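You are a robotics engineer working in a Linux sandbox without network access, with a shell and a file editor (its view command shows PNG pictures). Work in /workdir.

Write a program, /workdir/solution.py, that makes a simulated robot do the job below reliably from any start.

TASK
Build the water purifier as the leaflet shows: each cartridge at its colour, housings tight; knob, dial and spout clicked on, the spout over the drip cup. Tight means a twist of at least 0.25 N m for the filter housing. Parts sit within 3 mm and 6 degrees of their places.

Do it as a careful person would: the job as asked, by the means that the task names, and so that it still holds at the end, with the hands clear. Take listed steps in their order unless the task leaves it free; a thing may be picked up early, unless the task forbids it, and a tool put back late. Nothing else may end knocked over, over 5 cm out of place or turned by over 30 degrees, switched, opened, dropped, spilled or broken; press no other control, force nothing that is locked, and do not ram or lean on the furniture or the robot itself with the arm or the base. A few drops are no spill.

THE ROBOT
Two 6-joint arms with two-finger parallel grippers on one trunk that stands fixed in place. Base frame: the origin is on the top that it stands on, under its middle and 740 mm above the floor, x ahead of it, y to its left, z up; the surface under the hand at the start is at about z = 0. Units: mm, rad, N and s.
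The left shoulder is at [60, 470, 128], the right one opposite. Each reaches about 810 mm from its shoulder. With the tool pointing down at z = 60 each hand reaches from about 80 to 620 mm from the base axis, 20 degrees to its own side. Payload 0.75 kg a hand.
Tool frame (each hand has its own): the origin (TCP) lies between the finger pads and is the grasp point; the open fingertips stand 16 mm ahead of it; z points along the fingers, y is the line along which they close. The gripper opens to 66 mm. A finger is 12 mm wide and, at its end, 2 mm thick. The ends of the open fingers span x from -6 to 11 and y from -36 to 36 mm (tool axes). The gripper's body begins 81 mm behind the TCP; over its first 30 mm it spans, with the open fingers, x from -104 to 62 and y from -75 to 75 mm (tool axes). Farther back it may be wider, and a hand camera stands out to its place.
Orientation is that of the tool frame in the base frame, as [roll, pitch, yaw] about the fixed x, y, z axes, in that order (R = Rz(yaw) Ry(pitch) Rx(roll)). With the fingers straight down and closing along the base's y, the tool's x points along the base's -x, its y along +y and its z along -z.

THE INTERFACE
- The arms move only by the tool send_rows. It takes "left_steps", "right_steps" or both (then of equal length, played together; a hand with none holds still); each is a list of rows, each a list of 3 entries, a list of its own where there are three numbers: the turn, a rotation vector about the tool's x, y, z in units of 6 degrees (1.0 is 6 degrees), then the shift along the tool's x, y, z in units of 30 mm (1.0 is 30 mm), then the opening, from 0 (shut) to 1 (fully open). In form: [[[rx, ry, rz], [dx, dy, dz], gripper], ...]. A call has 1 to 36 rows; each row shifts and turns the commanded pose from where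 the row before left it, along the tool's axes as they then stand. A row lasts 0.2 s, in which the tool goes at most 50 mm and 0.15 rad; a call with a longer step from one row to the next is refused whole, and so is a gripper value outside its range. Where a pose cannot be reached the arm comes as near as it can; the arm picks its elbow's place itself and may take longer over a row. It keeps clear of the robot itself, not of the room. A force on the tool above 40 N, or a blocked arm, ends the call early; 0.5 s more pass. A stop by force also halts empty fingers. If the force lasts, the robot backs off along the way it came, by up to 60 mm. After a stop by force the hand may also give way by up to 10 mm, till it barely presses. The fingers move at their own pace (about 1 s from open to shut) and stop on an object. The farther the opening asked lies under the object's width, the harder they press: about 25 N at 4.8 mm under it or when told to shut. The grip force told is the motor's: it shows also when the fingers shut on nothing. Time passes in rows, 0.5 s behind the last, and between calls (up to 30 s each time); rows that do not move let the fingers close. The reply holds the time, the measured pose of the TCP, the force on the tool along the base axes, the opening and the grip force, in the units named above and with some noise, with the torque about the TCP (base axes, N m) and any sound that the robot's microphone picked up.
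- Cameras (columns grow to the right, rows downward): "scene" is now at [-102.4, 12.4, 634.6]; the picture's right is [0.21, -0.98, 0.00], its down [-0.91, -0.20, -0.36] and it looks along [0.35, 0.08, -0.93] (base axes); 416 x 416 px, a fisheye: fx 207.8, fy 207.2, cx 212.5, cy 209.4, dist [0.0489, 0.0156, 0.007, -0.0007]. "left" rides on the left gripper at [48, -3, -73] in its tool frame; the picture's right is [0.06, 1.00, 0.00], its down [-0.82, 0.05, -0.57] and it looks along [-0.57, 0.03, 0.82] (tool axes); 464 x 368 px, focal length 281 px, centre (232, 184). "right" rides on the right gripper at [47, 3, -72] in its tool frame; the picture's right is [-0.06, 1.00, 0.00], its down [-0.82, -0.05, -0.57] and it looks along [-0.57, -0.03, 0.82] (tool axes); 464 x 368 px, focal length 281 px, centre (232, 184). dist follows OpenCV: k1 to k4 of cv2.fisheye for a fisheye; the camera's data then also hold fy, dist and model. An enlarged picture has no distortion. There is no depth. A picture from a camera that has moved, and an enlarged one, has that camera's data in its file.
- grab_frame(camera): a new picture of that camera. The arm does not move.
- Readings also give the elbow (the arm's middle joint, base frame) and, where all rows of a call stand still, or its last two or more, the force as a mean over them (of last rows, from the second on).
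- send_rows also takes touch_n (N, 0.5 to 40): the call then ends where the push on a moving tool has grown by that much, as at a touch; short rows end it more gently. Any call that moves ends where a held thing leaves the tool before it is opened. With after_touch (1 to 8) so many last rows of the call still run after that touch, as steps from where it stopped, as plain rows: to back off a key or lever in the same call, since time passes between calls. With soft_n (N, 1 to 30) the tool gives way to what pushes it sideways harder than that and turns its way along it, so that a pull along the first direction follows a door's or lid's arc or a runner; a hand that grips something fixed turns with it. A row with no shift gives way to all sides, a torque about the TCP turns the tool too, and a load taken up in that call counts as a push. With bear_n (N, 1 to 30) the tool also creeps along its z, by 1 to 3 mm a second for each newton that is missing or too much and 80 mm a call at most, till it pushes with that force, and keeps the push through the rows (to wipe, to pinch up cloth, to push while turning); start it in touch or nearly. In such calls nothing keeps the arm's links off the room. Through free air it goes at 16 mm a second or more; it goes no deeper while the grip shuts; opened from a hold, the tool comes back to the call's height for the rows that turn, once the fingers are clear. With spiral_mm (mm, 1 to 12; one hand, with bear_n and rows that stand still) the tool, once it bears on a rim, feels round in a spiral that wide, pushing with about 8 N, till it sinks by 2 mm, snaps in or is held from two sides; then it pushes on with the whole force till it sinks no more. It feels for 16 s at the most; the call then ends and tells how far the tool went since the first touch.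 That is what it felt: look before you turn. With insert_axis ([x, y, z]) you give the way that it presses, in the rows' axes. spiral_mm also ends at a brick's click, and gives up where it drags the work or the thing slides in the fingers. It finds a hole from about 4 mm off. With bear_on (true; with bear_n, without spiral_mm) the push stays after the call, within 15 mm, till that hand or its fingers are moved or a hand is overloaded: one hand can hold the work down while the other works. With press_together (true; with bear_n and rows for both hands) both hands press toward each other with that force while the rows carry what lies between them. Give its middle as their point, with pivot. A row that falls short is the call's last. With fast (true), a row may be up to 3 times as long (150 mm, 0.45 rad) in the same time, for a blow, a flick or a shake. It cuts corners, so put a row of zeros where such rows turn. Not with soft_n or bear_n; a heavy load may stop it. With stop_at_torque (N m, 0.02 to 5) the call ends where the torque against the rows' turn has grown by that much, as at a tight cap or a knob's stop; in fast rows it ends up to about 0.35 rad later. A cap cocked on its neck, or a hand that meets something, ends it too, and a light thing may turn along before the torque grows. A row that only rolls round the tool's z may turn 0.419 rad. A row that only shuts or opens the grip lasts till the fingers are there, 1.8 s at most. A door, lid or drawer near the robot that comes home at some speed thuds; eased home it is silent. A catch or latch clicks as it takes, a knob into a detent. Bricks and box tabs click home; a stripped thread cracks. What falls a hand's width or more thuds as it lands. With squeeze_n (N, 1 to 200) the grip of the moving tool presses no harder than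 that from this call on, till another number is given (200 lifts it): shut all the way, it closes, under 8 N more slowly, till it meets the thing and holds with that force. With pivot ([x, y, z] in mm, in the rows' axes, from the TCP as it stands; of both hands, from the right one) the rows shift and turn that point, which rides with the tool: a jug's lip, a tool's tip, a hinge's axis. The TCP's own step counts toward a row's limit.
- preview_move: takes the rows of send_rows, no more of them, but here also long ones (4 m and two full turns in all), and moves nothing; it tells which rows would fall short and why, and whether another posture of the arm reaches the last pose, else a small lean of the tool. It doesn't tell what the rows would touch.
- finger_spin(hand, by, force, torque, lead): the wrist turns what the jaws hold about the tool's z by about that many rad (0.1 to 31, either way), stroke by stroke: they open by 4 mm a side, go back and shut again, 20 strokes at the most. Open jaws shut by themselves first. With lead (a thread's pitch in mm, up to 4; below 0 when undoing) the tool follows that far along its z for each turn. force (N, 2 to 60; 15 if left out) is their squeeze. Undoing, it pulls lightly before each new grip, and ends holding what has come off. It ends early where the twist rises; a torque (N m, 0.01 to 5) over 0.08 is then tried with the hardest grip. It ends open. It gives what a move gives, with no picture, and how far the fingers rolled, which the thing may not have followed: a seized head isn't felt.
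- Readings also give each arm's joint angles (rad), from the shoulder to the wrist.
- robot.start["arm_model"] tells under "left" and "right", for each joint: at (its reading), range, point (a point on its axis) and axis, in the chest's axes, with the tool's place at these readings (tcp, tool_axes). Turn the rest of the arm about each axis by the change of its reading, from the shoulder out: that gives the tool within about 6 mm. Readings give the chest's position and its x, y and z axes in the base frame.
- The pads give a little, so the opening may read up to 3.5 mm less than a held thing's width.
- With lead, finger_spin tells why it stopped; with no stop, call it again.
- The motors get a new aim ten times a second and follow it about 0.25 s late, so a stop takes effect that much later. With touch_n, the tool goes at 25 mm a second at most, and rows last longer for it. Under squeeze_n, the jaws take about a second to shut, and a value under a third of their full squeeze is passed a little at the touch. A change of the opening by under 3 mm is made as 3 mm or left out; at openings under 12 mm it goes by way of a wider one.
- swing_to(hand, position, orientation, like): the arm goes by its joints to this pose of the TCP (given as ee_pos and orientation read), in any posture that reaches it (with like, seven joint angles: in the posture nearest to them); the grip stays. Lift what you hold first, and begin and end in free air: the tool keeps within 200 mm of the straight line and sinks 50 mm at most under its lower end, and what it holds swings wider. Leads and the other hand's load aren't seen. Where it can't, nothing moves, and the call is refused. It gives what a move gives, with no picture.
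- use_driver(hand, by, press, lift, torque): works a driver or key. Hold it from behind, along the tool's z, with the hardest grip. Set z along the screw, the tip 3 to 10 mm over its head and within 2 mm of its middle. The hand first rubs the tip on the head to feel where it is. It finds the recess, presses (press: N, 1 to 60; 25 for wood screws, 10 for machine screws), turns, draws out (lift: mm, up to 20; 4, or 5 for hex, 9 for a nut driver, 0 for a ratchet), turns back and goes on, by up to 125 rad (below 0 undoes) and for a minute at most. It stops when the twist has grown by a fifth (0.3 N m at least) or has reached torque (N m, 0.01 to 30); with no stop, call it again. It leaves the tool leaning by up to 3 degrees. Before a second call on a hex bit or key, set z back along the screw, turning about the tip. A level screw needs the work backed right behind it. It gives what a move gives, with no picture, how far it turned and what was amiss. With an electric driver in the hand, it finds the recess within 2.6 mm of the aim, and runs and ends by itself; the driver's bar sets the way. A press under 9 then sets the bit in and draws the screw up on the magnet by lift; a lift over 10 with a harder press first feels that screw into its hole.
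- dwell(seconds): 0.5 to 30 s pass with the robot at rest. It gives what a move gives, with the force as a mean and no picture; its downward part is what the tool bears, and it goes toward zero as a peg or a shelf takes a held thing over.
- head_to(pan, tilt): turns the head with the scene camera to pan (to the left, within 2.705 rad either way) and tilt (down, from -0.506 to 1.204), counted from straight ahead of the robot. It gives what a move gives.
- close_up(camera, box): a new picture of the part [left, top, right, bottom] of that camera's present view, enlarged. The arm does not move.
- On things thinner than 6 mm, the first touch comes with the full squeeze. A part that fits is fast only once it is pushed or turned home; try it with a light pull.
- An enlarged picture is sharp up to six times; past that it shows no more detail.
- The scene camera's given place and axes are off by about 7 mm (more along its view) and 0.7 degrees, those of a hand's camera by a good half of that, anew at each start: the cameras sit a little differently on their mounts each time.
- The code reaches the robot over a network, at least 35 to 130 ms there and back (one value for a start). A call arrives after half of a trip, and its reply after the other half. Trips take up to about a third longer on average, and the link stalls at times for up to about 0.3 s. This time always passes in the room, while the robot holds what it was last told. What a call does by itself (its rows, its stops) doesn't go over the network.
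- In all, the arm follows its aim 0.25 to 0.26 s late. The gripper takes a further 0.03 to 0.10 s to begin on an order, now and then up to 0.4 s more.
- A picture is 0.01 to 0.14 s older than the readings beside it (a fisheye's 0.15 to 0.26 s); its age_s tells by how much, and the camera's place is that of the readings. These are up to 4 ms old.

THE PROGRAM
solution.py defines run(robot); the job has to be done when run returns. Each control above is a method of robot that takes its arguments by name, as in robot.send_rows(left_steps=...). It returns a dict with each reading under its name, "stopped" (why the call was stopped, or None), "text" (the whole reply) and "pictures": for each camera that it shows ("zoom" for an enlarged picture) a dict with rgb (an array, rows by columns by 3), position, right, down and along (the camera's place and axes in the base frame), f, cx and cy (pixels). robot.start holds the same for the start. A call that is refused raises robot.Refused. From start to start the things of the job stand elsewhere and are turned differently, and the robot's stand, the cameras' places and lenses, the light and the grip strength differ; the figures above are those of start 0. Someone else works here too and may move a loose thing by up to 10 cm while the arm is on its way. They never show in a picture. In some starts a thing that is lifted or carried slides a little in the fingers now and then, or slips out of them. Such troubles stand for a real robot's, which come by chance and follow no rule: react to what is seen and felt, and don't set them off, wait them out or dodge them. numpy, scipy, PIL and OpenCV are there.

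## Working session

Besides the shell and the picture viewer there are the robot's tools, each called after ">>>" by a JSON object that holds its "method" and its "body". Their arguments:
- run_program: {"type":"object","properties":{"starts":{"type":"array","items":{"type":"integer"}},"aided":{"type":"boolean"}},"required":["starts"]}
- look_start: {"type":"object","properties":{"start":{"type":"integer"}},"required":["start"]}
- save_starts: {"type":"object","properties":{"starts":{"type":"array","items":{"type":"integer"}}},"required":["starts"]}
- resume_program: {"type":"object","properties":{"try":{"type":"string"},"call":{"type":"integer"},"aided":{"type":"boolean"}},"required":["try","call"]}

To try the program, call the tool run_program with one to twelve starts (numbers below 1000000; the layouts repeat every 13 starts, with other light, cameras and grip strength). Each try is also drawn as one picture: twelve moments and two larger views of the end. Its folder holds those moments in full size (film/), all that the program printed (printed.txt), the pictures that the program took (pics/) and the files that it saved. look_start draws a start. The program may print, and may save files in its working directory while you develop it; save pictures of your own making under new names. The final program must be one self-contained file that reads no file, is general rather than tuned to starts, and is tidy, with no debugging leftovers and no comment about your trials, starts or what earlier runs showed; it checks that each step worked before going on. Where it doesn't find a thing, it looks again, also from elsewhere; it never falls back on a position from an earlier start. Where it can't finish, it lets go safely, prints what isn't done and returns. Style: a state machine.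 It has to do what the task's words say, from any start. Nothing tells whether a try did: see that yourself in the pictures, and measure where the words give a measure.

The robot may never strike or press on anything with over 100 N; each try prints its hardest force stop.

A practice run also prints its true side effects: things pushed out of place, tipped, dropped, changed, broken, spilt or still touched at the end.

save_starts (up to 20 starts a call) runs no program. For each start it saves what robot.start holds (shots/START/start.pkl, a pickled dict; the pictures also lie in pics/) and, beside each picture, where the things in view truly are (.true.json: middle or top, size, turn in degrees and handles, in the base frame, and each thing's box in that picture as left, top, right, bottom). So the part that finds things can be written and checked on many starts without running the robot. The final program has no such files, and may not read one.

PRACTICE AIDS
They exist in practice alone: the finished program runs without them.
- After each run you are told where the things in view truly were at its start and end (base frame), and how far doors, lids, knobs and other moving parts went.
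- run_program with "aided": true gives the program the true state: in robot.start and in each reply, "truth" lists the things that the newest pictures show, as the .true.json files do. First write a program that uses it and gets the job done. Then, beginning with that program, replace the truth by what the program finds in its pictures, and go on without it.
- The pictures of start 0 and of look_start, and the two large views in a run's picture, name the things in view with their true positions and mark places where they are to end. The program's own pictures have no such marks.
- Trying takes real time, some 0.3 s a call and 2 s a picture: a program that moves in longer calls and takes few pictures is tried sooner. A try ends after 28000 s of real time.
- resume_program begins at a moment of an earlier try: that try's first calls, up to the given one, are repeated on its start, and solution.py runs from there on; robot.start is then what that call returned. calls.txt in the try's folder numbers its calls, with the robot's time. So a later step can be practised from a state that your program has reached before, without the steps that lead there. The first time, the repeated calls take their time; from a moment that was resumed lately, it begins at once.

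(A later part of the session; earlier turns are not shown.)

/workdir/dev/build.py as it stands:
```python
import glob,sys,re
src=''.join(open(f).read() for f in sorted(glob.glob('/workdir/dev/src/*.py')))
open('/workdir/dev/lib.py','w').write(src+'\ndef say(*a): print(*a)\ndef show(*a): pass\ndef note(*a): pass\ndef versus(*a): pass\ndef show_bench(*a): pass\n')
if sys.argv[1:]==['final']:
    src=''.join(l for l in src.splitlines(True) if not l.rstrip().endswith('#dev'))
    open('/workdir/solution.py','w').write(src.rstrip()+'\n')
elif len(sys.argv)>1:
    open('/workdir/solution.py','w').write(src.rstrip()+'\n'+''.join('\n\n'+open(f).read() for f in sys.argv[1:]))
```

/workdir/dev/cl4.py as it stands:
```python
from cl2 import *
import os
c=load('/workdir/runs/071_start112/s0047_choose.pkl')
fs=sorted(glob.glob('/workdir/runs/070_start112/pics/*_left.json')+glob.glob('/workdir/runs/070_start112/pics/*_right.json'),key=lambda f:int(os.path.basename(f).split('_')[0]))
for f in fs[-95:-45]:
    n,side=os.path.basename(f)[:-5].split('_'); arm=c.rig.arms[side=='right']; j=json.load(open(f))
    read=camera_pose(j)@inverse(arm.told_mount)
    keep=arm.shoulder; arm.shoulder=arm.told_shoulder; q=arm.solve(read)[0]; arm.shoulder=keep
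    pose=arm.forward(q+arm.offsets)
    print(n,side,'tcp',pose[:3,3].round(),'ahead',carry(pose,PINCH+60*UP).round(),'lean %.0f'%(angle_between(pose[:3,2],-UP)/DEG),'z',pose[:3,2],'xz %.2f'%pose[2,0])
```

>>> {"method": "run_program", "body": {"starts": [121,122,123,124,125,126,127,128,129,130]}}

```text
start 121: the program ran to its end; ended at 1479 s after 857 calls; force stops 0; side effects: none; picture: runs/074_start121/film.png
truly, at the start (base frame, mm): purifier base middle [368.0, -38.0, 28.0], turned -89.0 degrees; sealing ring middle [353.0, 227.0, 17.0], turned -79.0 degrees; sediment cartridge middle [333.0, -438.0, 48.0], turned -56.0 degrees; sealing ring middle [336.0, 315.0, 17.0], turned -79.0 degrees; carbon cartridge middle [370.0, -507.0, 48.0], turned -167.0 degrees; sealing ring middle [319.0, 404.0, 17.0], turned -79.0 degrees; membrane cartridge middle [347.0, -369.0, 48.0], turned -92.0 degrees; spout collar middle [227.0, 102.0, 5.0], turned 127.0 degrees; drip cup middle [171.0, -83.0, 11.0], turned 148.0 degrees; drip grille middle [448.0, 306.0, 5.0], turned 99.0 degrees; filter housing middle [582.0, -209.0, 29.0], turned -19.0 degrees; filter housing middle [448.0, -290.0, 29.0], turned -119.0 degrees; filter housing middle [478.0, -428.0, 57.0], turned -86.0 degrees; swan-neck spout middle [270.0, -289.0, 73.0], turned -93.0 degrees; flow knob middle [243.0, -137.0, 10.0], turned 95.0 degrees; month dial middle [134.0, -207.0, 7.0], turned 164.0 degrees
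truly, at the end (base frame, mm): purifier base middle [367.0, -38.0, 28.0], turned -88.0 degrees; sealing ring middle [403.0, -90.0, 29.0], turned -159.0 degrees; sediment cartridge middle [398.0, 78.0, 90.0], turned -92.0 degrees; sealing ring middle [400.0, -6.0, 29.0], turned -112.0 degrees; carbon cartridge middle [400.0, -6.0, 90.0], turned -112.0 degrees; membrane cartridge middle [402.0, -90.0, 90.0], turned -64.0 degrees; spout collar middle [405.0, -164.0, 31.0], turned 107.0 degrees; drip cup middle [333.0, -162.0, 37.0], turned 23.0 degrees; drip grille middle [334.0, -162.0, 47.0], turned -28.0 degrees; filter housing middle [403.0, -90.0, 87.0], turned 88.0 degrees; filter housing middle [398.0, 78.0, 87.0], turned 56.0 degrees; filter housing middle [400.0, -6.0, 87.0], turned 118.0 degrees; swan-neck spout middle [374.0, -165.0, 99.0], turned -88.0 degrees; flow knob middle [325.0, -88.0, 39.0], turned -38.0 degrees; month dial middle [320.0, 76.0, 36.0], turned 30.0 degrees; ribbed board middle [336.0, 315.0, 7.0], turned -79.0 degrees
the purifier is built

start 122: the program ran to its end; ended at 1666 s after 1016 calls; force stops 0; side effects: none; picture: runs/074_start122/film.png
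truly, at the start (base frame, mm): purifier base middle [401.0, -55.0, 28.0], turned -103.0 degrees; sealing ring middle [362.0, 173.0, 17.0], turned -90.0 degrees; sediment cartridge middle [377.0, -386.0, 48.0], turned -158.0 degrees; sealing ring middle [362.0, 263.0, 17.0], turned -90.0 degrees; carbon cartridge middle [348.0, -519.0, 48.0], turned -57.0 degrees; sealing ring middle [361.0, 353.0, 17.0], turned -90.0 degrees; membrane cartridge middle [426.0, -316.0, 48.0], turned -80.0 degrees; spout collar middle [189.0, 72.0, 5.0], turned 56.0 degrees; drip cup middle [198.0, -135.0, 11.0], turned -42.0 degrees; drip grille middle [600.0, 370.0, 5.0], turned -138.0 degrees; filter housing middle [535.0, -316.0, 29.0], turned -65.0 degrees; filter housing middle [501.0, -413.0, 29.0], turned 177.0 degrees; filter housing middle [486.0, -531.0, 29.0], turned -98.0 degrees; swan-neck spout middle [326.0, -274.0, 73.0], turned -90.0 degrees; flow knob middle [205.0, -48.0, 10.0], turned 6.0 degrees; month dial middle [237.0, -251.0, 7.0], turned 8.0 degrees
truly, at the end (base frame, mm): purifier base middle [400.0, -55.0, 28.0], turned -103.0 degrees; sealing ring middle [421.0, -114.0, 29.0], turned -28.0 degrees; sediment cartridge middle [459.0, 49.0, 90.0], turned -143.0 degrees; sealing ring middle [440.0, -32.0, 29.0], turned 147.0 degrees; carbon cartridge middle [440.0, -33.0, 90.0], turned 6.0 degrees; sealing ring middle [460.0, 49.0, 29.0], turned -98.0 degrees; membrane cartridge middle [421.0, -115.0, 90.0], turned -60.0 degrees; spout collar middle [404.0, -186.0, 31.0], turned 1.0 degrees; drip cup middle [336.0, -166.0, 37.0], turned -132.0 degrees; drip grille middle [336.0, -166.0, 47.0], turned -122.0 degrees; filter housing middle [421.0,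 -114.0, 87.0], turned 109.0 degrees; filter housing middle [459.0, 49.0, 87.0], turned 59.0 degrees; filter housing middle [440.0, -32.0, 87.0], turned 16.0 degrees; swan-neck spout middle [374.0, -179.0, 99.0], turned -102.0 degrees; flow knob middle [346.0, -92.0, 39.0], turned -176.0 degrees; month dial middle [383.0, 67.0, 36.0], turned 116.0 degrees
setback: the left arm was stopped: stopped in row 16 (left hand): the held thing left the tool; the commanded pose is now the measured one
setback: the right arm was stopped: out of reach
setback: the left arm was stopped: stopped in row 27 (left hand): the held thing left the tool; the commanded pose is now the measured one
setback: the drip grille does not sit right
the purifier is built

start 123: the program ran to its end; ended at 1503 s after 885 calls; force stops 0; side effects: none; picture: runs/074_start123/film.png
truly, at the start (base frame, mm): purifier base middle [387.0, -44.0, 28.0], turned -82.0 degrees; sealing ring middle [392.0, 214.0, 17.0], turned -85.0 degrees; sediment cartridge middle [337.0, -382.0, 48.0], turned 146.0 degrees; sealing ring middle [384.0, 304.0, 17.0], turned -85.0 degrees; carbon cartridge middle [254.0, -598.0, 48.0], turned -47.0 degrees; sealing ring middle [376.0, 394.0, 17.0], turned -85.0 degrees; membrane cartridge middle [273.0, -380.0, 48.0], turned -94.0 degrees; spout collar middle [174.0, 41.0, 5.0], turned 81.0 degrees; drip cup middle [565.0, -440.0, 11.0], turned -61.0 degrees; drip grille middle [177.0, 168.0, 5.0], turned 68.0 degrees; filter housing middle [535.0, -332.0, 29.0], turned -180.0 degrees; filter housing middle [419.0, -380.0, 29.0], turned 82.0 degrees; filter housing middle [365.0, -561.0, 29.0], turned 51.0 degrees; swan-neck spout middle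 [228.0, -272.0, 73.0], turned -85.0 degrees; flow knob middle [197.0, -358.0, 10.0], turned 136.0 degrees; month dial middle [217.0, -85.0, 7.0], turned 123.0 degrees
truly, at the end (base frame, mm): purifier base middle [386.0, -44.0, 28.0], turned -82.0 degrees; sediment cartridge middle [404.0, 75.0, 90.0], turned 33.0 degrees; sealing ring middle [416.0, -8.0, 29.0], turned -92.0 degrees; carbon cartridge middle [415.0, -9.0, 90.0], turned 15.0 degrees; sealing ring middle [427.0, -91.0, 29.0], turned 143.0 degrees; membrane cartridge middle [427.0, -91.0, 90.0], turned -70.0 degrees; spout collar middle [438.0, -164.0, 31.0], turned 54.0 degrees; drip cup middle [368.0, -170.0, 37.0], turned -146.0 degrees; drip grille middle [367.0, -170.0, 47.0], turned -12.0 degrees; filter housing middle [404.0, 75.0, 87.0], turned -85.0 degrees; filter housing middle [427.0, -91.0, 87.0], turned 99.0 degrees; filter housing middle [416.0, -8.0, 87.0], turned 54.0 degrees; swan-neck spout middle [407.0, -170.0, 99.0], turned -80.0 degrees; flow knob middle [349.0, -98.0, 39.0], turned 7.0 degrees; month dial middle [327.0, 64.0, 36.0], turned 64.0 degrees; ribbed board middle [383.0, 304.0, 7.0], turned -85.0 degrees
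the purifier is built

start 124: the program ran to its end; ended at 1608 s after 1033 calls; force stops 0; side effects: none; picture: runs/074_start124/film.png
truly, at the start (base frame, mm): purifier base middle [266.0, 8.0, 28.0], turned -170.0 degrees; sealing ring middle [353.0, 317.0, 17.0], turned -81.0 degrees; sediment cartridge middle [373.0, -270.0, 48.0], turned -103.0 degrees; sealing ring middle [338.0, 406.0, 17.0], turned -81.0 degrees; carbon cartridge middle [311.0, -445.0, 48.0], turned 77.0 degrees; sealing ring middle [324.0, 495.0, 17.0], turned -81.0 degrees; membrane cartridge middle [475.0, -229.0, 48.0], turned -67.0 degrees; spout collar middle [225.0, 378.0, 5.0], turned 157.0 degrees; drip cup middle [196.0, -198.0, 11.0], turned -99.0 degrees; drip grille middle [485.0, 167.0, 5.0], turned -178.0 degrees; filter housing middle [502.0, -117.0, 29.0], turned -102.0 degrees; filter housing middle [623.0, -239.0, 29.0], turned -51.0 degrees; filter housing middle [463.0, -360.0, 57.0], turned -124.0 degrees; swan-neck spout middle [316.0, -147.0, 73.0], turned -109.0 degrees; flow knob middle [215.0, -303.0, 10.0], turned -153.0 degrees; month dial middle [199.0, -410.0, 7.0], turned -120.0 degrees
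truly, at the end (base frame, mm): purifier base middle [265.0, 8.0, 28.0], turned -170.0 degrees; sealing ring middle [220.0, -35.0, 29.0], turned -43.0 degrees; sediment cartridge middle [384.0, -4.0, 90.0], turned -79.0 degrees; sealing ring middle [302.0, -20.0, 29.0], turned -168.0 degrees; carbon cartridge middle [302.0, -19.0, 90.0], turned 131.0 degrees; sealing ring middle [385.0, -5.0, 29.0], turned -142.0 degrees; membrane cartridge middle [219.0, -34.0, 90.0], turned -66.0 degrees; spout collar middle [147.0, -48.0, 31.0], turned 174.0 degrees; drip cup middle [139.0, 21.0, 37.0], turned -14.0 degrees; drip grille middle [139.0, 21.0, 47.0], turned -176.0 degrees; filter housing middle [385.0, -5.0, 87.0], turned 105.0 degrees; filter housing middle [219.0, -35.0, 87.0], turned 40.0 degrees; filter housing middle [302.0, -20.0, 87.0], turned 137.0 degrees; swan-neck spout middle [141.0, -18.0, 99.0], turned -169.0 degrees; flow knob middle [209.0, 42.0, 39.0], turned -73.0 degrees; month dial middle [371.0, 72.0, 36.0], turned 125.0 degrees
setback: the filter housing 2 is not in the fingers
setback: the filter housing 2 is not where it was
setback: the right arm was stopped: stopped in row 3 (right hand): the force on the tool changed by as much as was asked; the commanded pose now lies on the row's line, as far along as the tool got
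the purifier is built

start 125: the program ran to its end; ended at 1679 s after 885 calls; force stops 0; side effects: none; picture: runs/074_start125/film.png
truly, at the start (base frame, mm): purifier base middle [265.0, 42.0, 28.0], turned -179.0 degrees; sealing ring middle [303.0, 270.0, 17.0], turned -61.0 degrees; sediment cartridge middle [181.0, -259.0, 48.0], turned -74.0 degrees; sealing ring middle [259.0, 348.0, 17.0], turned -61.0 degrees; carbon cartridge middle [310.0, -446.0, 48.0], turned 37.0 degrees; sealing ring middle [215.0, 427.0, 17.0], turned -61.0 degrees; membrane cartridge middle [257.0, -288.0, 48.0], turned -115.0 degrees; spout collar middle [217.0, 168.0, 5.0], turned -49.0 degrees; drip cup middle [215.0, -374.0, 11.0], turned 154.0 degrees; drip grille middle [396.0, 353.0, 5.0], turned -85.0 degrees; filter housing middle [383.0, -158.0, 29.0], turned -57.0 degrees; filter housing middle [429.0, -303.0, 29.0], turned 160.0 degrees; filter housing middle [444.0, -401.0, 57.0], turned -96.0 degrees; swan-neck spout middle [251.0, -159.0, 73.0], turned -117.0 degrees; flow knob middle [281.0, -84.0, 10.0], turned 46.0 degrees; month dial middle [127.0, -136.0, 7.0], turned 40.0 degrees
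truly, at the end (base frame, mm): purifier base middle [265.0, 44.0, 28.0], turned -180.0 degrees; sediment cartridge middle [380.0, 10.0, 90.0], turned -145.0 degrees; sealing ring middle [296.0, 9.0, 29.0], turned -146.0 degrees; carbon cartridge middle [296.0, 10.0, 90.0], turned 29.0 degrees; sealing ring middle [212.0, 9.0, 29.0], turned -14.0 degrees; membrane cartridge middle [212.0, 10.0, 90.0], turned -170.0 degrees; spout collar middle [158.0, -398.0, 5.0], turned -143.0 degrees; drip cup middle [142.0, 78.0, 37.0], turned 54.0 degrees; drip grille middle [142.0, 78.0, 47.0], turned -7.0 degrees; filter housing middle [212.0, 9.0, 87.0], turned 156.0 degrees; filter housing middle [380.0, 10.0, 87.0], turned 90.0 degrees; filter housing middle [296.0, 10.0, 87.0], turned -179.0 degrees; swan-neck spout middle [251.0, -159.0, 73.0], turned -117.0 degrees; flow knob middle [216.0, 87.0, 39.0], turned 4.0 degrees; month dial middle [380.0, 88.0, 36.0], turned 131.0 degrees; ribbed board middle [259.0, 348.0, 7.0], turned -61.0 degrees
setback: the sealing ring 3 is not in the fingers
setback: the spout collar is not in the fingers
setback: the spout collar is not where it was
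setback: no hand can bring the spout collar to its place
setback: no hand can bring the spout collar to its place
setback: no hand can bring the spout collar to its place
setback: no hand can bring the spout collar to its place
setback: no hand can bring the spout collar to its place
setback: no hand can bring the spout collar to its place
setback: no hand can bring the spout collar to its place
setback: no hand can bring the spout collar to its place
setback: no hand can bring the spout collar to its place
not done: spout collar, spout

start 126: the program ran to its end; ended at 1562 s after 974 calls; force stops 0; side effects: none; picture: runs/074_start126/film.png
truly, at the start (base frame, mm): purifier base middle [327.0, -36.0, 28.0], turned 3.0 degrees; sealing ring middle [423.0, 181.0, 17.0], turned -95.0 degrees; sediment cartridge middle [316.0, -404.0, 48.0], turned -72.0 degrees; sealing ring middle [432.0, 271.0, 17.0], turned -95.0 degrees; carbon cartridge middle [255.0, -433.0, 48.0], turned -88.0 degrees; sealing ring middle [440.0, 360.0, 17.0], turned -95.0 degrees; membrane cartridge middle [317.0, -299.0, 48.0], turned 81.0 degrees; spout collar middle [310.0, 142.0, 5.0], turned 127.0 degrees; drip cup middle [235.0, -280.0, 11.0], turned -179.0 degrees; drip grille middle [223.0, 337.0, 5.0], turned -138.0 degrees; filter housing middle [346.0, -172.0, 57.0], turned -97.0 degrees; filter housing middle [421.0, -318.0, 29.0], turned -98.0 degrees; filter housing middle [405.0, -482.0, 29.0], turned -176.0 degrees; swan-neck spout middle [229.0, -182.0, 73.0], turned -103.0 degrees; flow knob middle [513.0, -340.0, 10.0], turned -134.0 degrees; month dial middle [136.0, -244.0, 7.0], turned -30.0 degrees
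truly, at the end (base frame, mm): purifier base middle [327.0, -38.0, 28.0], turned 3.0 degrees; sealing ring middle [379.0, -2.0, 29.0], turned -119.0 degrees; sediment cartridge middle [211.0, -10.0, 90.0], turned -101.0 degrees; sealing ring middle [295.0, -6.0, 29.0], turned -174.0 degrees; carbon cartridge middle [295.0, -6.0, 90.0], turned -36.0 degrees; membrane cartridge middle [379.0, -2.0, 90.0], turned 86.0 degrees; spout collar middle [452.0, 2.0, 31.0], turned -148.0 degrees; drip cup middle [451.0, -70.0, 37.0], turned 160.0 degrees; drip grille middle [451.0, -71.0, 47.0], turned -141.0 degrees; filter housing middle [295.0, -6.0, 87.0], turned 108.0 degrees; filter housing middle [211.0, -9.0, 87.0], turned 86.0 degrees; filter housing middle [379.0, -2.0, 87.0], turned 122.0 degrees; swan-neck spout middle [453.0, -29.0, 99.0], turned 1.0 degrees; flow knob middle [378.0, -80.0, 39.0], turned -81.0 degrees; month dial middle [214.0, -87.0, 36.0], turned -14.0 degrees; ribbed board middle [431.0, 271.0, 7.0], turned -95.0 degrees
the purifier is built

start 127: the program ran to its end; ended at 2698 s after 1260 calls; force stops 0; side effects: none; picture: runs/074_start127/film.png
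truly, at the start (base frame, mm): purifier base middle [305.0, 68.0, 28.0], turned -3.0 degrees; sealing ring middle [461.0, 265.0, 17.0], turned -77.0 degrees; sediment cartridge middle [376.0, -313.0, 48.0], turned -88.0 degrees; sealing ring middle [442.0, 353.0, 17.0], turned -77.0 degrees; carbon cartridge middle [326.0, -443.0, 48.0], turned -117.0 degrees; sealing ring middle [422.0, 441.0, 17.0], turned -77.0 degrees; membrane cartridge middle [371.0, -222.0, 48.0], turned 86.0 degrees; spout collar middle [252.0, 446.0, 5.0], turned -11.0 degrees; drip cup middle [203.0, -216.0, 11.0], turned -138.0 degrees; drip grille middle [299.0, 205.0, 5.0], turned 65.0 degrees; filter housing middle [500.0, -178.0, 29.0], turned 170.0 degrees; filter housing middle [488.0, -312.0, 29.0], turned -92.0 degrees; filter housing middle [496.0, -487.0, 29.0], turned -178.0 degrees; swan-neck spout middle [363.0, -109.0, 73.0], turned -97.0 degrees; flow knob middle [314.0, -227.0, 10.0], turned 9.0 degrees; month dial middle [68.0, -322.0, 7.0], turned -11.0 degrees
truly, at the end (base frame, mm): purifier base middle [304.0, 69.0, 28.0], turned -4.0 degrees; sealing ring middle [276.0, 105.0, 29.0], turned -122.0 degrees; sediment cartridge middle [192.0, 110.0, 90.0], turned -129.0 degrees; carbon cartridge middle [275.0, 104.0, 90.0], turned 21.0 degrees; sealing ring middle [359.0, 99.0, 29.0], turned -120.0 degrees; membrane cartridge middle [360.0, 99.0, 90.0], turned 152.0 degrees; spout collar middle [433.0, 95.0, 31.0], turned 39.0 degrees; drip cup middle [424.0, 25.0, 37.0], turned -138.0 degrees; drip grille middle [423.0, 25.0, 47.0], turned 123.0 degrees; filter housing middle [359.0, 99.0, 87.0], turned 46.0 degrees; filter housing middle [275.0, 105.0, 87.0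], turned 88.0 degrees; filter housing middle [192.0, 110.0, 87.0], turned 6.0 degrees; swan-neck spout middle [431.0, 64.0, 99.0], turned -4.0 degrees; flow knob middle [350.0, 22.0, 39.0], turned 34.0 degrees; month dial middle [187.0, 32.0, 36.0], turned -108.0 degrees; ribbed board middle [442.0, 353.0, 7.0], turned -77.0 degrees
setback: the filter housing 1 does not take the thread
setback: the filter housing 1 does not take the thread
setback: the filter housing 1 does not take the thread
the purifier is built

start 128: the program ran to its end; ended at 1486 s after 879 calls; force stops 0; side effects: none; picture: runs/074_start128/film.png
truly, at the start (base frame, mm): purifier base middle [357.0, -3.0, 28.0], turned -100.0 degrees; sealing ring middle [373.0, 223.0, 17.0], turned -86.0 degrees; sediment cartridge middle [171.0, -320.0, 48.0], turned -119.0 degrees; sealing ring middle [366.0, 313.0, 17.0], turned -86.0 degrees; carbon cartridge middle [195.0, -393.0, 48.0], turned 96.0 degrees; sealing ring middle [359.0, 402.0, 17.0], turned -86.0 degrees; membrane cartridge middle [297.0, -301.0, 48.0], turned 77.0 degrees; spout collar middle [203.0, 188.0, 5.0], turned -73.0 degrees; drip cup middle [251.0, -479.0, 11.0], turned 59.0 degrees; drip grille middle [277.0, 401.0, 5.0], turned 119.0 degrees; filter housing middle [462.0, -251.0, 29.0], turned 178.0 degrees; filter housing middle [370.0, -317.0, 29.0], turned 87.0 degrees; filter housing middle [480.0, -406.0, 29.0], turned 159.0 degrees; swan-neck spout middle [260.0, -231.0, 73.0], turned -89.0 degrees; flow knob middle [131.0, -218.0, 10.0], turned -12.0 degrees; month dial middle [143.0, -122.0, 7.0], turned -100.0 degrees
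truly, at the end (base frame, mm): purifier base middle [356.0, -3.0, 28.0], turned -100.0 degrees; sealing ring middle [380.0, -62.0, 29.0], turned -104.0 degrees; sediment cartridge middle [409.0, 104.0, 90.0], turned 53.0 degrees; sealing ring middle [395.0, 21.0, 29.0], turned -106.0 degrees; carbon cartridge middle [395.0, 22.0, 90.0], turned 16.0 degrees; membrane cartridge middle [381.0, -62.0, 90.0], turned 52.0 degrees; spout collar middle [367.0, -134.0, 31.0], turned -75.0 degrees; drip cup middle [300.0, -118.0, 37.0], turned -87.0 degrees; drip grille middle [301.0, -118.0, 47.0], turned -118.0 degrees; filter housing middle [409.0, 104.0, 87.0], turned -118.0 degrees; filter housing middle [380.0, -61.0, 87.0], turned 115.0 degrees; filter housing middle [395.0, 22.0, 87.0], turned 103.0 degrees; swan-neck spout middle [337.0, -130.0, 99.0], turned -98.0 degrees; flow knob middle [304.0, -44.0, 39.0], turned -129.0 degrees; month dial middle [332.0, 118.0, 36.0], turned 130.0 degrees; ribbed board middle [366.0, 312.0, 7.0], turned -86.0 degrees
setback: no hand can bring the sealing ring 3 to its place
the purifier is built

start 129: the program ran to its end; ended at 1598 s after 955 calls; force stops 0; side effects: none; picture: runs/074_start129/film.png
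truly, at the start (base frame, mm): purifier base middle [424.0, -43.0, 28.0], turned 98.0 degrees; sealing ring middle [274.0, 148.0, 17.0], turned -87.0 degrees; sediment cartridge middle [298.0, -483.0, 48.0], turned -101.0 degrees; sealing ring middle [269.0, 238.0, 17.0], turned -87.0 degrees; carbon cartridge middle [311.0, -578.0, 48.0], turned -4.0 degrees; sealing ring middle [264.0, 328.0, 17.0], turned -87.0 degrees; membrane cartridge middle [314.0, -375.0, 48.0], turned 105.0 degrees; spout collar middle [180.0, 143.0, 5.0], turned 23.0 degrees; drip cup middle [164.0, -221.0, 11.0], turned 129.0 degrees; drip grille middle [357.0, 350.0, 5.0], turned 14.0 degrees; filter housing middle [475.0, -280.0, 29.0], turned -10.0 degrees; filter housing middle [427.0, -392.0, 57.0], turned -115.0 degrees; filter housing middle [573.0, -452.0, 29.0], turned -19.0 degrees; swan-neck spout middle [326.0, -274.0, 73.0], turned -90.0 degrees; flow knob middle [282.0, -130.0, 10.0], turned 156.0 degrees; month dial middle [394.0, -515.0, 7.0], turned 173.0 degrees
truly, at the end (base frame, mm): purifier base middle [420.0, -39.0, 28.0], turned 99.0 degrees; sealing ring middle [379.0, 8.0, 29.0], turned -92.0 degrees; sediment cartridge middle [405.0, -158.0, 90.0], turned -59.0 degrees; carbon cartridge middle [391.0, -75.0, 90.0], turned 70.0 degrees; membrane cartridge middle [378.0, 8.0, 90.0], turned 144.0 degrees; spout collar middle [366.0, 81.0, 31.0], turned 85.0 degrees; drip cup middle [435.0, 89.0, 37.0], turned 166.0 degrees; drip grille middle [436.0, 89.0, 47.0], turned 50.0 degrees; filter housing middle [404.0, -158.0, 87.0], turned 122.0 degrees; filter housing middle [391.0, -75.0, 87.0], turned 95.0 degrees; filter housing middle [378.0, 8.0, 87.0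], turned 114.0 degrees; swan-neck spout middle [397.0, 88.0, 99.0], turned 102.0 degrees; flow knob middle [456.0, 16.0, 39.0], turned 118.0 degrees; month dial middle [481.0, -146.0, 36.0], turned 149.0 degrees; peg block middle [348.0, -274.0, 14.0], turned -90.0 degrees; ribbed board middle [269.0, 238.0, 7.0], turned -87.0 degrees
setback: the spout does not go on
setback: the right arm was stopped: out of reach
the purifier is built

start 130: the program ran to its end; ended at 1791 s after 1040 calls; force stops 0; side effects: none; picture: runs/074_start130/film.png
truly, at the start (base frame, mm): purifier base middle [273.0, 33.0, 28.0], turned 156.0 degrees; sealing ring middle [377.0, 315.0, 17.0], turned -79.0 degrees; sediment cartridge middle [318.0, -372.0, 48.0], turned -26.0 degrees; sealing ring middle [360.0, 403.0, 17.0], turned -79.0 degrees; carbon cartridge middle [261.0, -470.0, 48.0], turned -103.0 degrees; sealing ring middle [343.0, 492.0, 17.0], turned -79.0 degrees; membrane cartridge middle [395.0, -259.0, 48.0], turned 60.0 degrees; spout collar middle [248.0, 264.0, 5.0], turned -68.0 degrees; drip cup middle [196.0, -228.0, 11.0], turned 112.0 degrees; drip grille middle [494.0, 448.0, 5.0], turned -50.0 degrees; filter housing middle [464.0, -160.0, 29.0], turned -14.0 degrees; filter housing middle [493.0, -298.0, 57.0], turned -85.0 degrees; filter housing middle [445.0, -403.0, 29.0], turned -160.0 degrees; swan-neck spout middle [313.0, -147.0, 73.0], turned -104.0 degrees; flow knob middle [80.0, -260.0, 10.0], turned 38.0 degrees; month dial middle [193.0, -303.0, 7.0], turned 97.0 degrees
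truly, at the end (base frame, mm): purifier base middle [271.0, 35.0, 28.0], turned 156.0 degrees; sealing ring middle [362.0, -44.0, 29.0], turned -119.0 degrees; sediment cartridge middle [363.0, -43.0, 90.0], turned 7.0 degrees; sealing ring middle [209.0, 26.0, 29.0], turned -77.0 degrees; carbon cartridge middle [285.0, -9.0, 90.0], turned -41.0 degrees; sealing ring middle [286.0, -9.0, 29.0], turned 170.0 degrees; membrane cartridge middle [209.0, 26.0, 90.0], turned 44.0 degrees; spout collar middle [142.0, 56.0, 31.0], turned 61.0 degrees; drip cup middle [174.0, 117.0, 37.0], turned -179.0 degrees; drip grille middle [174.0, 117.0, 47.0], turned -8.0 degrees; filter housing middle [209.0, 25.0, 87.0], turned -149.0 degrees; filter housing middle [286.0, -9.0, 87.0], turned 163.0 degrees; filter housing middle [362.0, -43.0, 87.0], turned 143.0 degrees; swan-neck spout middle [155.0, 83.0, 99.0], turned 153.0 degrees; flow knob middle [244.0, 95.0, 39.0], turned -120.0 degrees; month dial middle [394.0, 28.0, 36.0], turned 60.0 degrees
setback: the filter housing 3 has slid in the fingers
setback: the base has been shifted
setback: the spout is not where it was
setback: the spout does not sit right
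setback: the spout is not where it was
the purifier is built
```

```bash
cd /workdir/dev; sed -e 's/070_start112/074_start125/' -e 's/fs\[-95:-45\]/fs[-48:]/' cl4.py > cl7.py; python3 build.py >/dev/null; cmp ../solution.py final_v16.py; python3 cl7.py
```

```text
1046 right tcp [ 290. -401.   45.] ahead [ 286. -402.  -31.] lean 1 z [-0.02  0.   -1.  ] xz 0.02
1052 right tcp [ 290. -405.   77.] ahead [ 286. -406.    1.] lean 1 z [-0.01  0.   -1.  ] xz 0.01
1065 right tcp [ 344. -384.   56.] ahead [ 290. -403.    6.] lean 47 z [-0.69 -0.24 -0.69] xz 0.73
1069 right tcp [ 291. -403.   79.] ahead [ 288. -403.    3.] lean 0 z [-0.    0.01 -1.  ] xz 0.00
1084 right tcp [ 291. -400.   44.] ahead [ 288. -400.  -32.] lean 0 z [ 0.    0.01 -1.  ] xz -0.00
1087 right tcp [ 292. -400.   46.] ahead [ 288. -402.  -30.] lean 1 z [-0.02 -0.   -1.  ] xz 0.02
1094 right tcp [ 293. -403.   80.] ahead [ 289. -403.    4.] lean 1 z [-0.02  0.   -1.  ] xz 0.02
1108 right tcp [ 345. -382.   58.] ahead [ 292. -402.    8.] lean 46 z [-0.68 -0.25 -0.69] xz 0.72
1112 right tcp [ 292. -403.   78.] ahead [ 289. -403.    2.] lean 0 z [-0.  0. -1.] xz 0.00
1121 right tcp [ 293. -399.   44.] ahead [ 290. -399.  -32.] lean 0 z [ 0.    0.01 -1.  ] xz -0.01
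1124 right tcp [ 291. -400.   46.] ahead [ 287. -401.  -30.] lean 1 z [-0.02 -0.   -1.  ] xz 0.02
1130 right tcp [ 291. -402.   80.] ahead [ 288. -403.    4.] lean 0 z [ 0.  0. -1.] xz -0.00
1143 right tcp [ 346. -386.   56.] ahead [ 291. -404.    6.] lean 47 z [-0.69 -0.22 -0.69] xz 0.73
1147 right tcp [ 292. -402.   78.] ahead [ 289. -402.    2.] lean 1 z [-0.    0.01 -1.  ] xz -0.00
1155 right tcp [ 294. -401.   45.] ahead [ 292. -401.  -31.] lean 0 z [ 0.    0.01 -1.  ] xz -0.01
1158 right tcp [ 293. -400.   47.] ahead [ 289. -401.  -29.] lean 1 z [-0.01 -0.   -1.  ] xz 0.01
1165 right tcp [ 294. -400.   82.] ahead [ 291. -401.    6.] lean 0 z [-0. -0. -1.] xz 0.00
1179 right tcp [ 345. -388.   57.] ahead [ 290. -404.    6.] lean 47 z [-0.7  -0.2  -0.69] xz 0.73
1183 right tcp [ 292. -401.   78.] ahead [ 289. -401.    2.] lean 0 z [-0.    0.01 -1.  ] xz -0.00
1193 right tcp [ 291. -401.   44.] ahead [ 288. -401.  -32.] lean 1 z [-0.    0.01 -1.  ] xz -0.00
1196 right tcp [ 291. -401.   47.] ahead [ 286. -402.  -29.] lean 1 z [-0.02  0.   -1.  ] xz 0.02
1202 right tcp [ 292. -401.   81.] ahead [ 288. -401.    5.] lean 0 z [-0.  0. -1.] xz 0.00
1215 right tcp [ 342. -383.   56.] ahead [ 288. -402.    6.] lean 47 z [-0.69 -0.24 -0.68] xz 0.73
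1219 right tcp [ 292. -402.   79.] ahead [ 290. -402.    3.] lean 0 z [ 0.  0. -1.] xz -0.00
1227 right tcp [ 294. -399.   44.] ahead [ 292. -400.  -32.] lean 1 z [ 0.01  0.01 -1.  ] xz -0.01
1230 right tcp [ 293. -400.   45.] ahead [ 288. -401.  -30.] lean 1 z [-0.02 -0.01 -1.  ] xz 0.02
1237 right tcp [ 294. -401.   81.] ahead [ 291. -402.    5.] lean 0 z [ 0.  0. -1.] xz -0.00
1251 right tcp [ 345. -384.   55.] ahead [ 291. -403.    5.] lean 47 z [-0.69 -0.24 -0.69] xz 0.73
1255 right tcp [ 293. -400.   78.] ahead [ 290. -400.    2.] lean 0 z [-0.    0.01 -1.  ] xz -0.00
1265 right tcp [ 293. -400.   43.] ahead [ 290. -400.  -33.] lean 1 z [ 0.    0.01 -1.  ] xz -0.01
1268 right tcp [ 294. -400.   47.] ahead [ 290. -401.  -29.] lean 1 z [-0.01  0.   -1.  ] xz 0.01
1275 right tcp [ 293. -404.   79.] ahead [ 289. -404.    3.] lean 1 z [-0.01  0.   -1.  ] xz 0.01
1288 right tcp [ 343. -386.   56.] ahead [ 289. -404.    6.] lean 46 z [-0.69 -0.23 -0.69] xz 0.72
1292 right tcp [ 292. -401.   78.] ahead [ 288. -401.    2.] lean 1 z [-0.01  0.01 -1.  ] xz 0.00
1299 right tcp [ 294. -398.   45.] ahead [ 292. -398.  -31.] lean 1 z [ 0.    0.01 -1.  ] xz -0.01
1302 right tcp [ 293. -400.   46.] ahead [ 287. -401.  -30.] lean 3 z [-0.04 -0.01 -1.  ] xz 0.04
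1308 right tcp [ 295. -402.   80.] ahead [ 290. -403.    4.] lean 1 z [-0.02 -0.01 -1.  ] xz 0.02
1321 right tcp [ 344. -388.   56.] ahead [ 290. -404.    6.] lean 47 z [-0.7  -0.21 -0.69] xz 0.73
1325 right tcp [ 291. -401.   78.] ahead [ 288. -402.    3.] lean 0 z [-0.    0.01 -1.  ] xz 0.00
1333 right tcp [ 293. -402.   46.] ahead [ 291. -402.  -30.] lean 1 z [ 0.    0.01 -1.  ] xz -0.01
1336 right tcp [ 292. -400.   48.] ahead [ 286. -401.  -28.] lean 2 z [-0.04 -0.01 -1.  ] xz 0.04
1342 right tcp [ 296. -402.   81.] ahead [ 293. -403.    5.] lean 0 z [-0. -0. -1.] xz 0.00
1355 right tcp [ 349. -386.   56.] ahead [ 294. -401.    6.] lean 47 z [-0.7  -0.2  -0.69] xz 0.73
1359 right tcp [ 295. -400.   79.] ahead [ 291. -400.    3.] lean 0 z [-0.01  0.   -1.  ] xz 0.00
1366 right tcp [ 296. -399.   45.] ahead [ 293. -399.  -31.] lean 1 z [-0.    0.01 -1.  ] xz -0.00
1369 right tcp [ 293. -400.   49.] ahead [ 290. -400.  -27.] lean 0 z [-0.01  0.   -1.  ] xz 0.00
1375 right tcp [ 293. -402.   79.] ahead [ 289. -403.    3.] lean 1 z [-0.01  0.01 -1.  ] xz 0.01
1388 right tcp [ 343. -385.   59.] ahead [ 289. -400.    8.] lean 46 z [-0.7  -0.19 -0.69] xz 0.72
```

View /workdir/runs/074_start125/film.png

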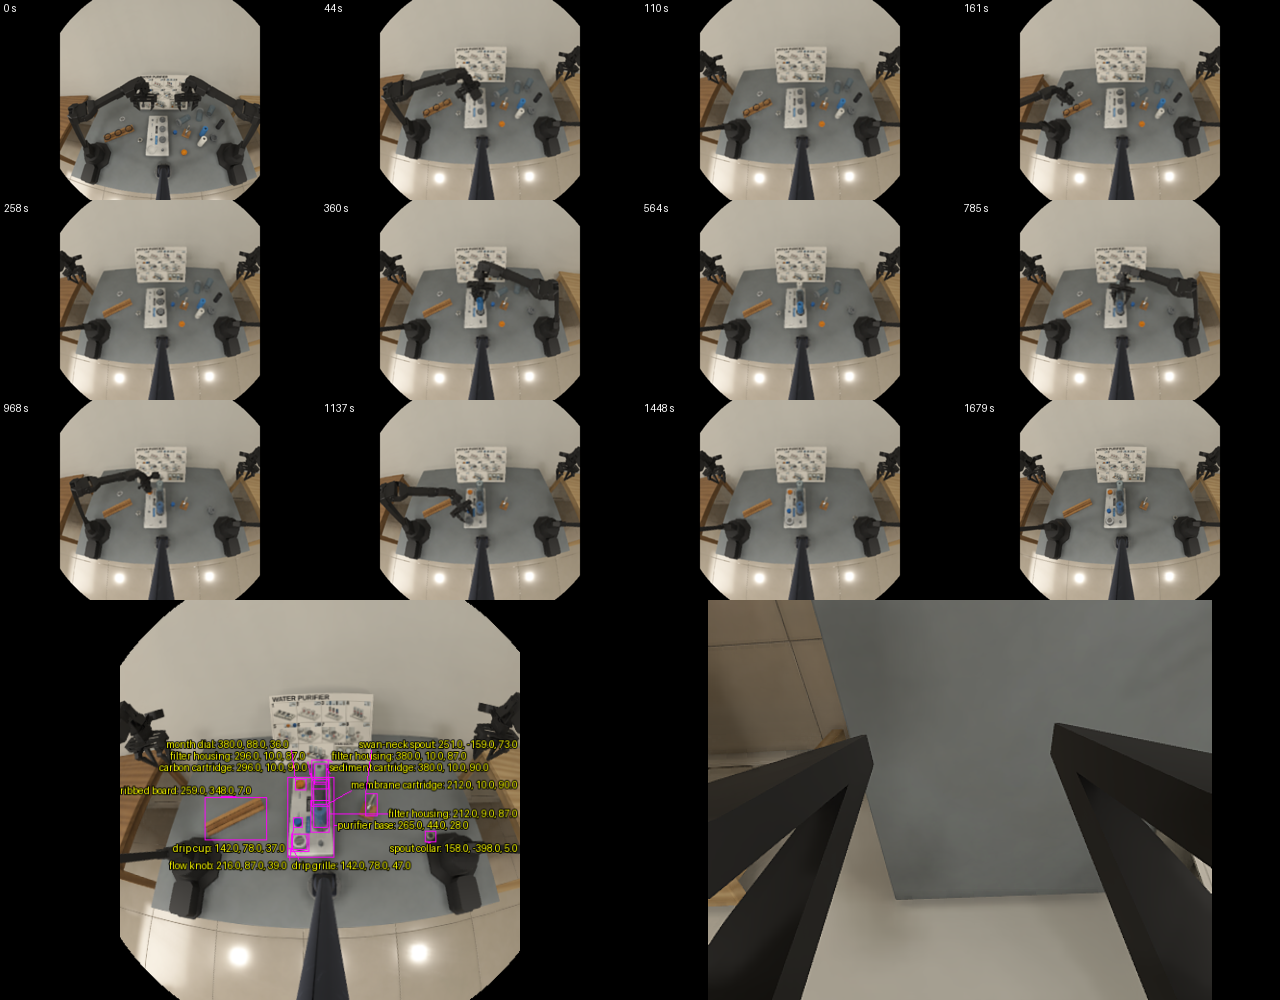

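```bash
cd /workdir/dev; sed -i -e 's/070_start112/074_start125/g' -e 's/fs\[-48:\]/fs[-28:]/' cl7.py; python3 cl7.py | tee /tmp/l.txt; python3 - <<'EOF'
from PIL import Image,ImageDraw
L=[l.split()[:2] for l in open('/tmp/l.txt')][-20:]
im=Image.new('RGB',(5*348,4*276))
for i,(n,s) in enumerate(L):
    p=Image.open('/workdir/runs/074_start125/pics/%s_%s.png'%(n,s)).convert('RGB').resize((348,276)); ImageDraw.Draw(p).text((4,4),n+s,fill=(255,255,0)); im.paste(p,(i%5*348,i//5*276))
im.save('/tmp/fs.png')
EOF
```

```text
654 right tcp [ 227. -354.   82.] ahead [ 207. -367.   10.] lean 16 z [-0.23 -0.15 -0.96] xz 0.27
664 right tcp [ 216. -369.   49.] ahead [ 196. -382.  -24.] lean 16 z [-0.23 -0.15 -0.96] xz 0.27
667 right tcp [ 411. -137.   57.] ahead [ 392. -154.  -15.] lean 17 z [-0.21 -0.19 -0.96] xz 0.28
673 right tcp [ 425. -125.   83.] ahead [ 407. -141.   11.] lean 16 z [-0.21 -0.19 -0.96] xz 0.28
687 left tcp [ 367. -116.   77.] ahead [ 410. -142.   19.] lean 38 z [ 0.53 -0.31 -0.79] xz 0.62
702 left tcp [ 399. -134.   46.] ahead [ 440. -159.  -12.] lean 38 z [ 0.52 -0.32 -0.79] xz 0.61
706 left tcp [149.  86.  78.] ahead [112.  52.  21.] lean 39 z [-0.47 -0.43 -0.77] xz 0.63
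707 left tcp [149.  86.  78.] ahead [112.  52.  21.] lean 39 z [-0.47 -0.43 -0.77] xz 0.64
724 left tcp [176. 113.  95.] ahead [138.  80.  37.] lean 38 z [-0.47 -0.41 -0.78] xz 0.62
737 left tcp [433. 341.  72.] ahead [394. 353.   8.] lean 30 z [-0.48  0.16 -0.86] xz 0.50
744 left tcp [402. 351.  42.] ahead [363. 365. -22.] lean 31 z [-0.48  0.16 -0.86] xz 0.51
747 left tcp [146.  86.  88.] ahead [123.  52.  24.] lean 31 z [-0.27 -0.43 -0.86] xz 0.51
748 left tcp [146.  87.  88.] ahead [123.  52.  24.] lean 31 z [-0.27 -0.43 -0.86] xz 0.51
756 left tcp [160. 112. 115.] ahead [138.  77.  51.] lean 31 z [-0.27 -0.43 -0.86] xz 0.51
770 right tcp [221. 147.  79.] ahead [211. 174.   8.] lean 24 z [-0.14  0.39 -0.91] xz -0.41
784 right tcp [217. 168.  48.] ahead [208. 195. -22.] lean 24 z [-0.13  0.38 -0.91] xz -0.41
787 right tcp [ 251. -339.   47.] ahead [ 224. -334.  -24.] lean 23 z [-0.39  0.06 -0.92] xz -0.39
793 right tcp [ 273. -343.   75.] ahead [ 247. -339.    3.] lean 23 z [-0.38  0.06 -0.92] xz -0.38
806 right tcp [ 295. -303.   56.] ahead [ 248. -337.    6.] lean 47 z [-0.59 -0.43 -0.68] xz 0.73
815 right tcp [ 296. -307.   57.] ahead [ 249. -341.    7.] lean 47 z [-0.6  -0.43 -0.68] xz 0.73
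832 right tcp [ 190. -340.   68.] ahead [ 147. -381.   21.] lean 49 z [-0.56 -0.52 -0.65] xz 0.76
845 right tcp [ 182. -341.   87.] ahead [ 144. -375.   30.] lean 40 z [-0.48 -0.43 -0.77] xz 0.64
859 right tcp [ 198. -344.   75.] ahead [ 147. -375.   27.] lean 50 z [-0.63 -0.42 -0.65] xz 0.51
872 right tcp [ 169. -328.   71.] ahead [ 146. -381.   21.] lean 47 z [-0.3  -0.67 -0.68] xz 0.73
894 right tcp [ 168. -318.   80.] ahead [ 142. -369.   30.] lean 48 z [-0.36 -0.65 -0.66] xz 0.23
908 right tcp [ 172. -326.   86.] ahead [ 143. -372.   33.] lean 44 z [-0.35 -0.6  -0.72] xz 0.41
921 right tcp [ 154. -329.   90.] ahead [ 143. -374.   30.] lean 37 z [-0.12 -0.59 -0.8 ] xz 0.34
935 right tcp [ 175. -325.   79.] ahead [ 143. -376.   32.] lean 51 z [-0.38 -0.67 -0.63] xz 0.19
```

View /tmp/fs.png

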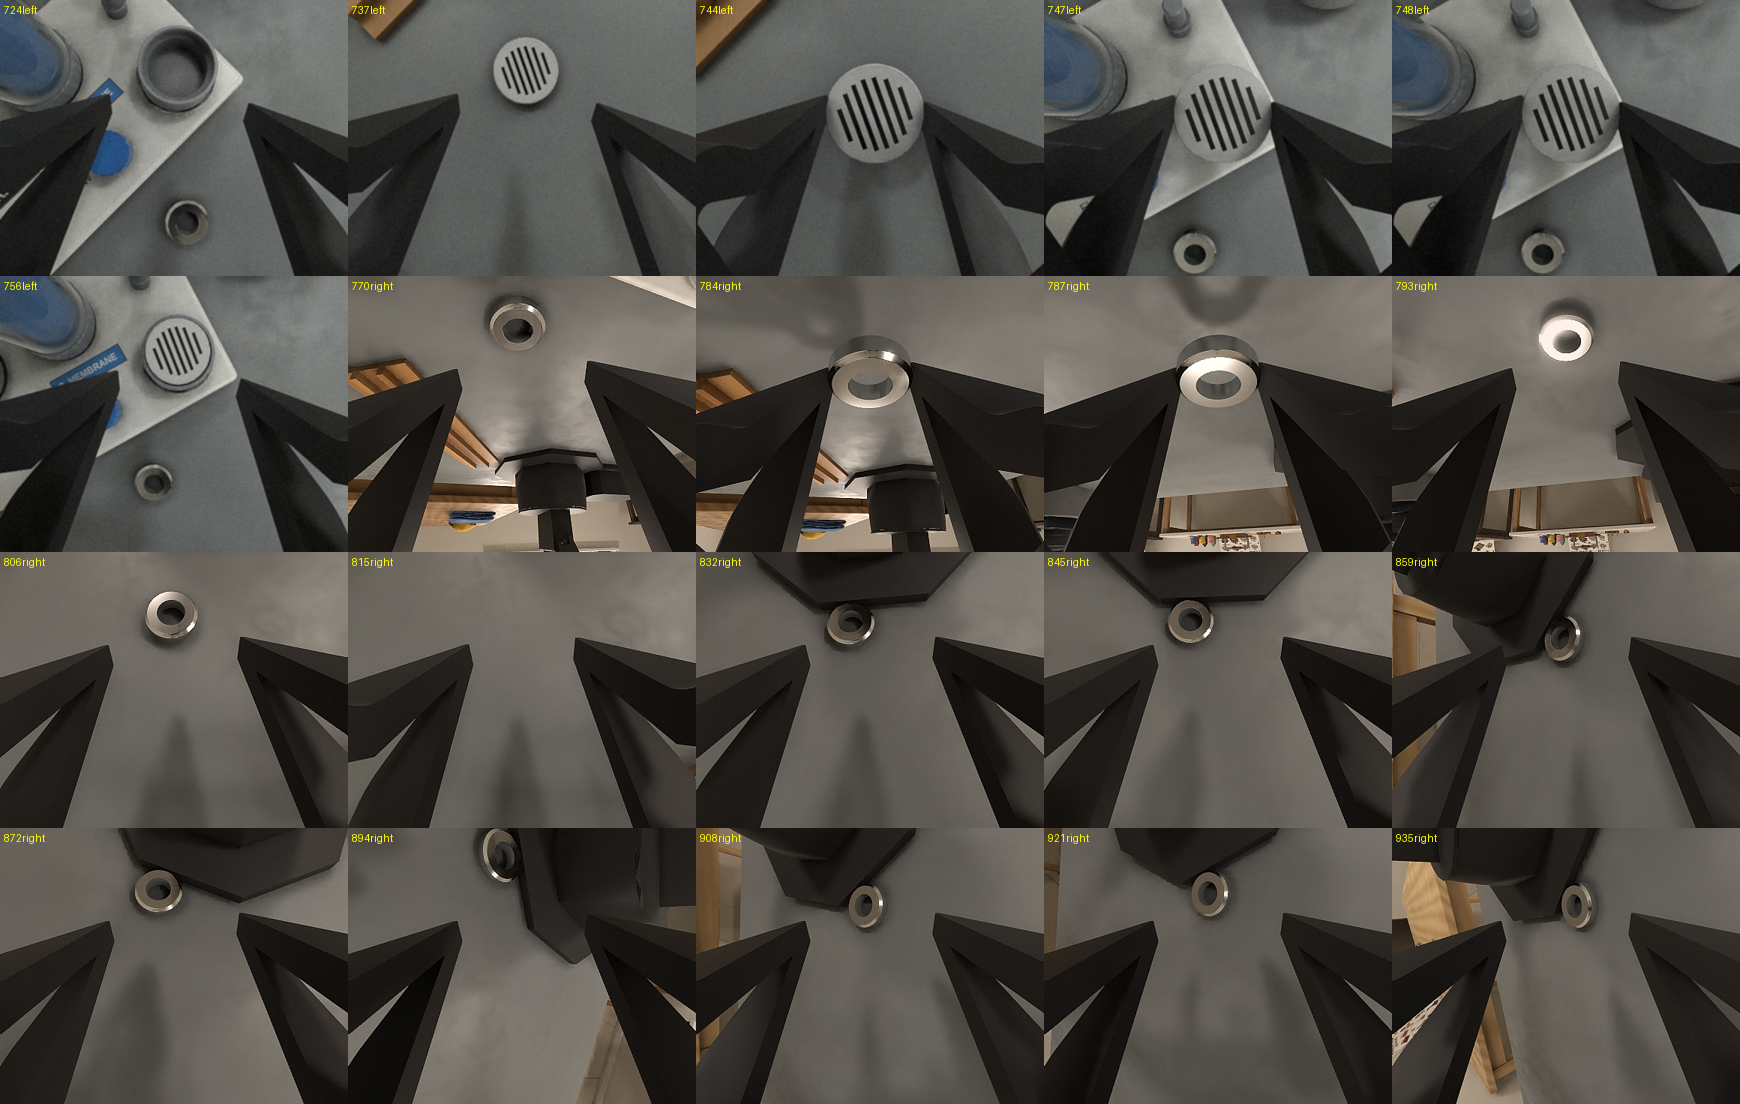

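```bash
cd /workdir; cmp solution.py dev/final_v16.py && echo same; wc solution.py; grep -n "collar" solution.py | head -80
```

```text
same
  2962  18643 151662 solution.py
263:SPIGOT = Lathe([(0, 10.3, -1), (6, 10.3, -1), (6, 23.5, -1), (0, 23.5, -1)], pitch=0.8)  # what the collar leaves bare
535:              ("spout collar", SPOUT_COLLAR, CHROME, BASE.stub), ("spout", SWAN_NECK, CHROME, BASE.stub)]
```

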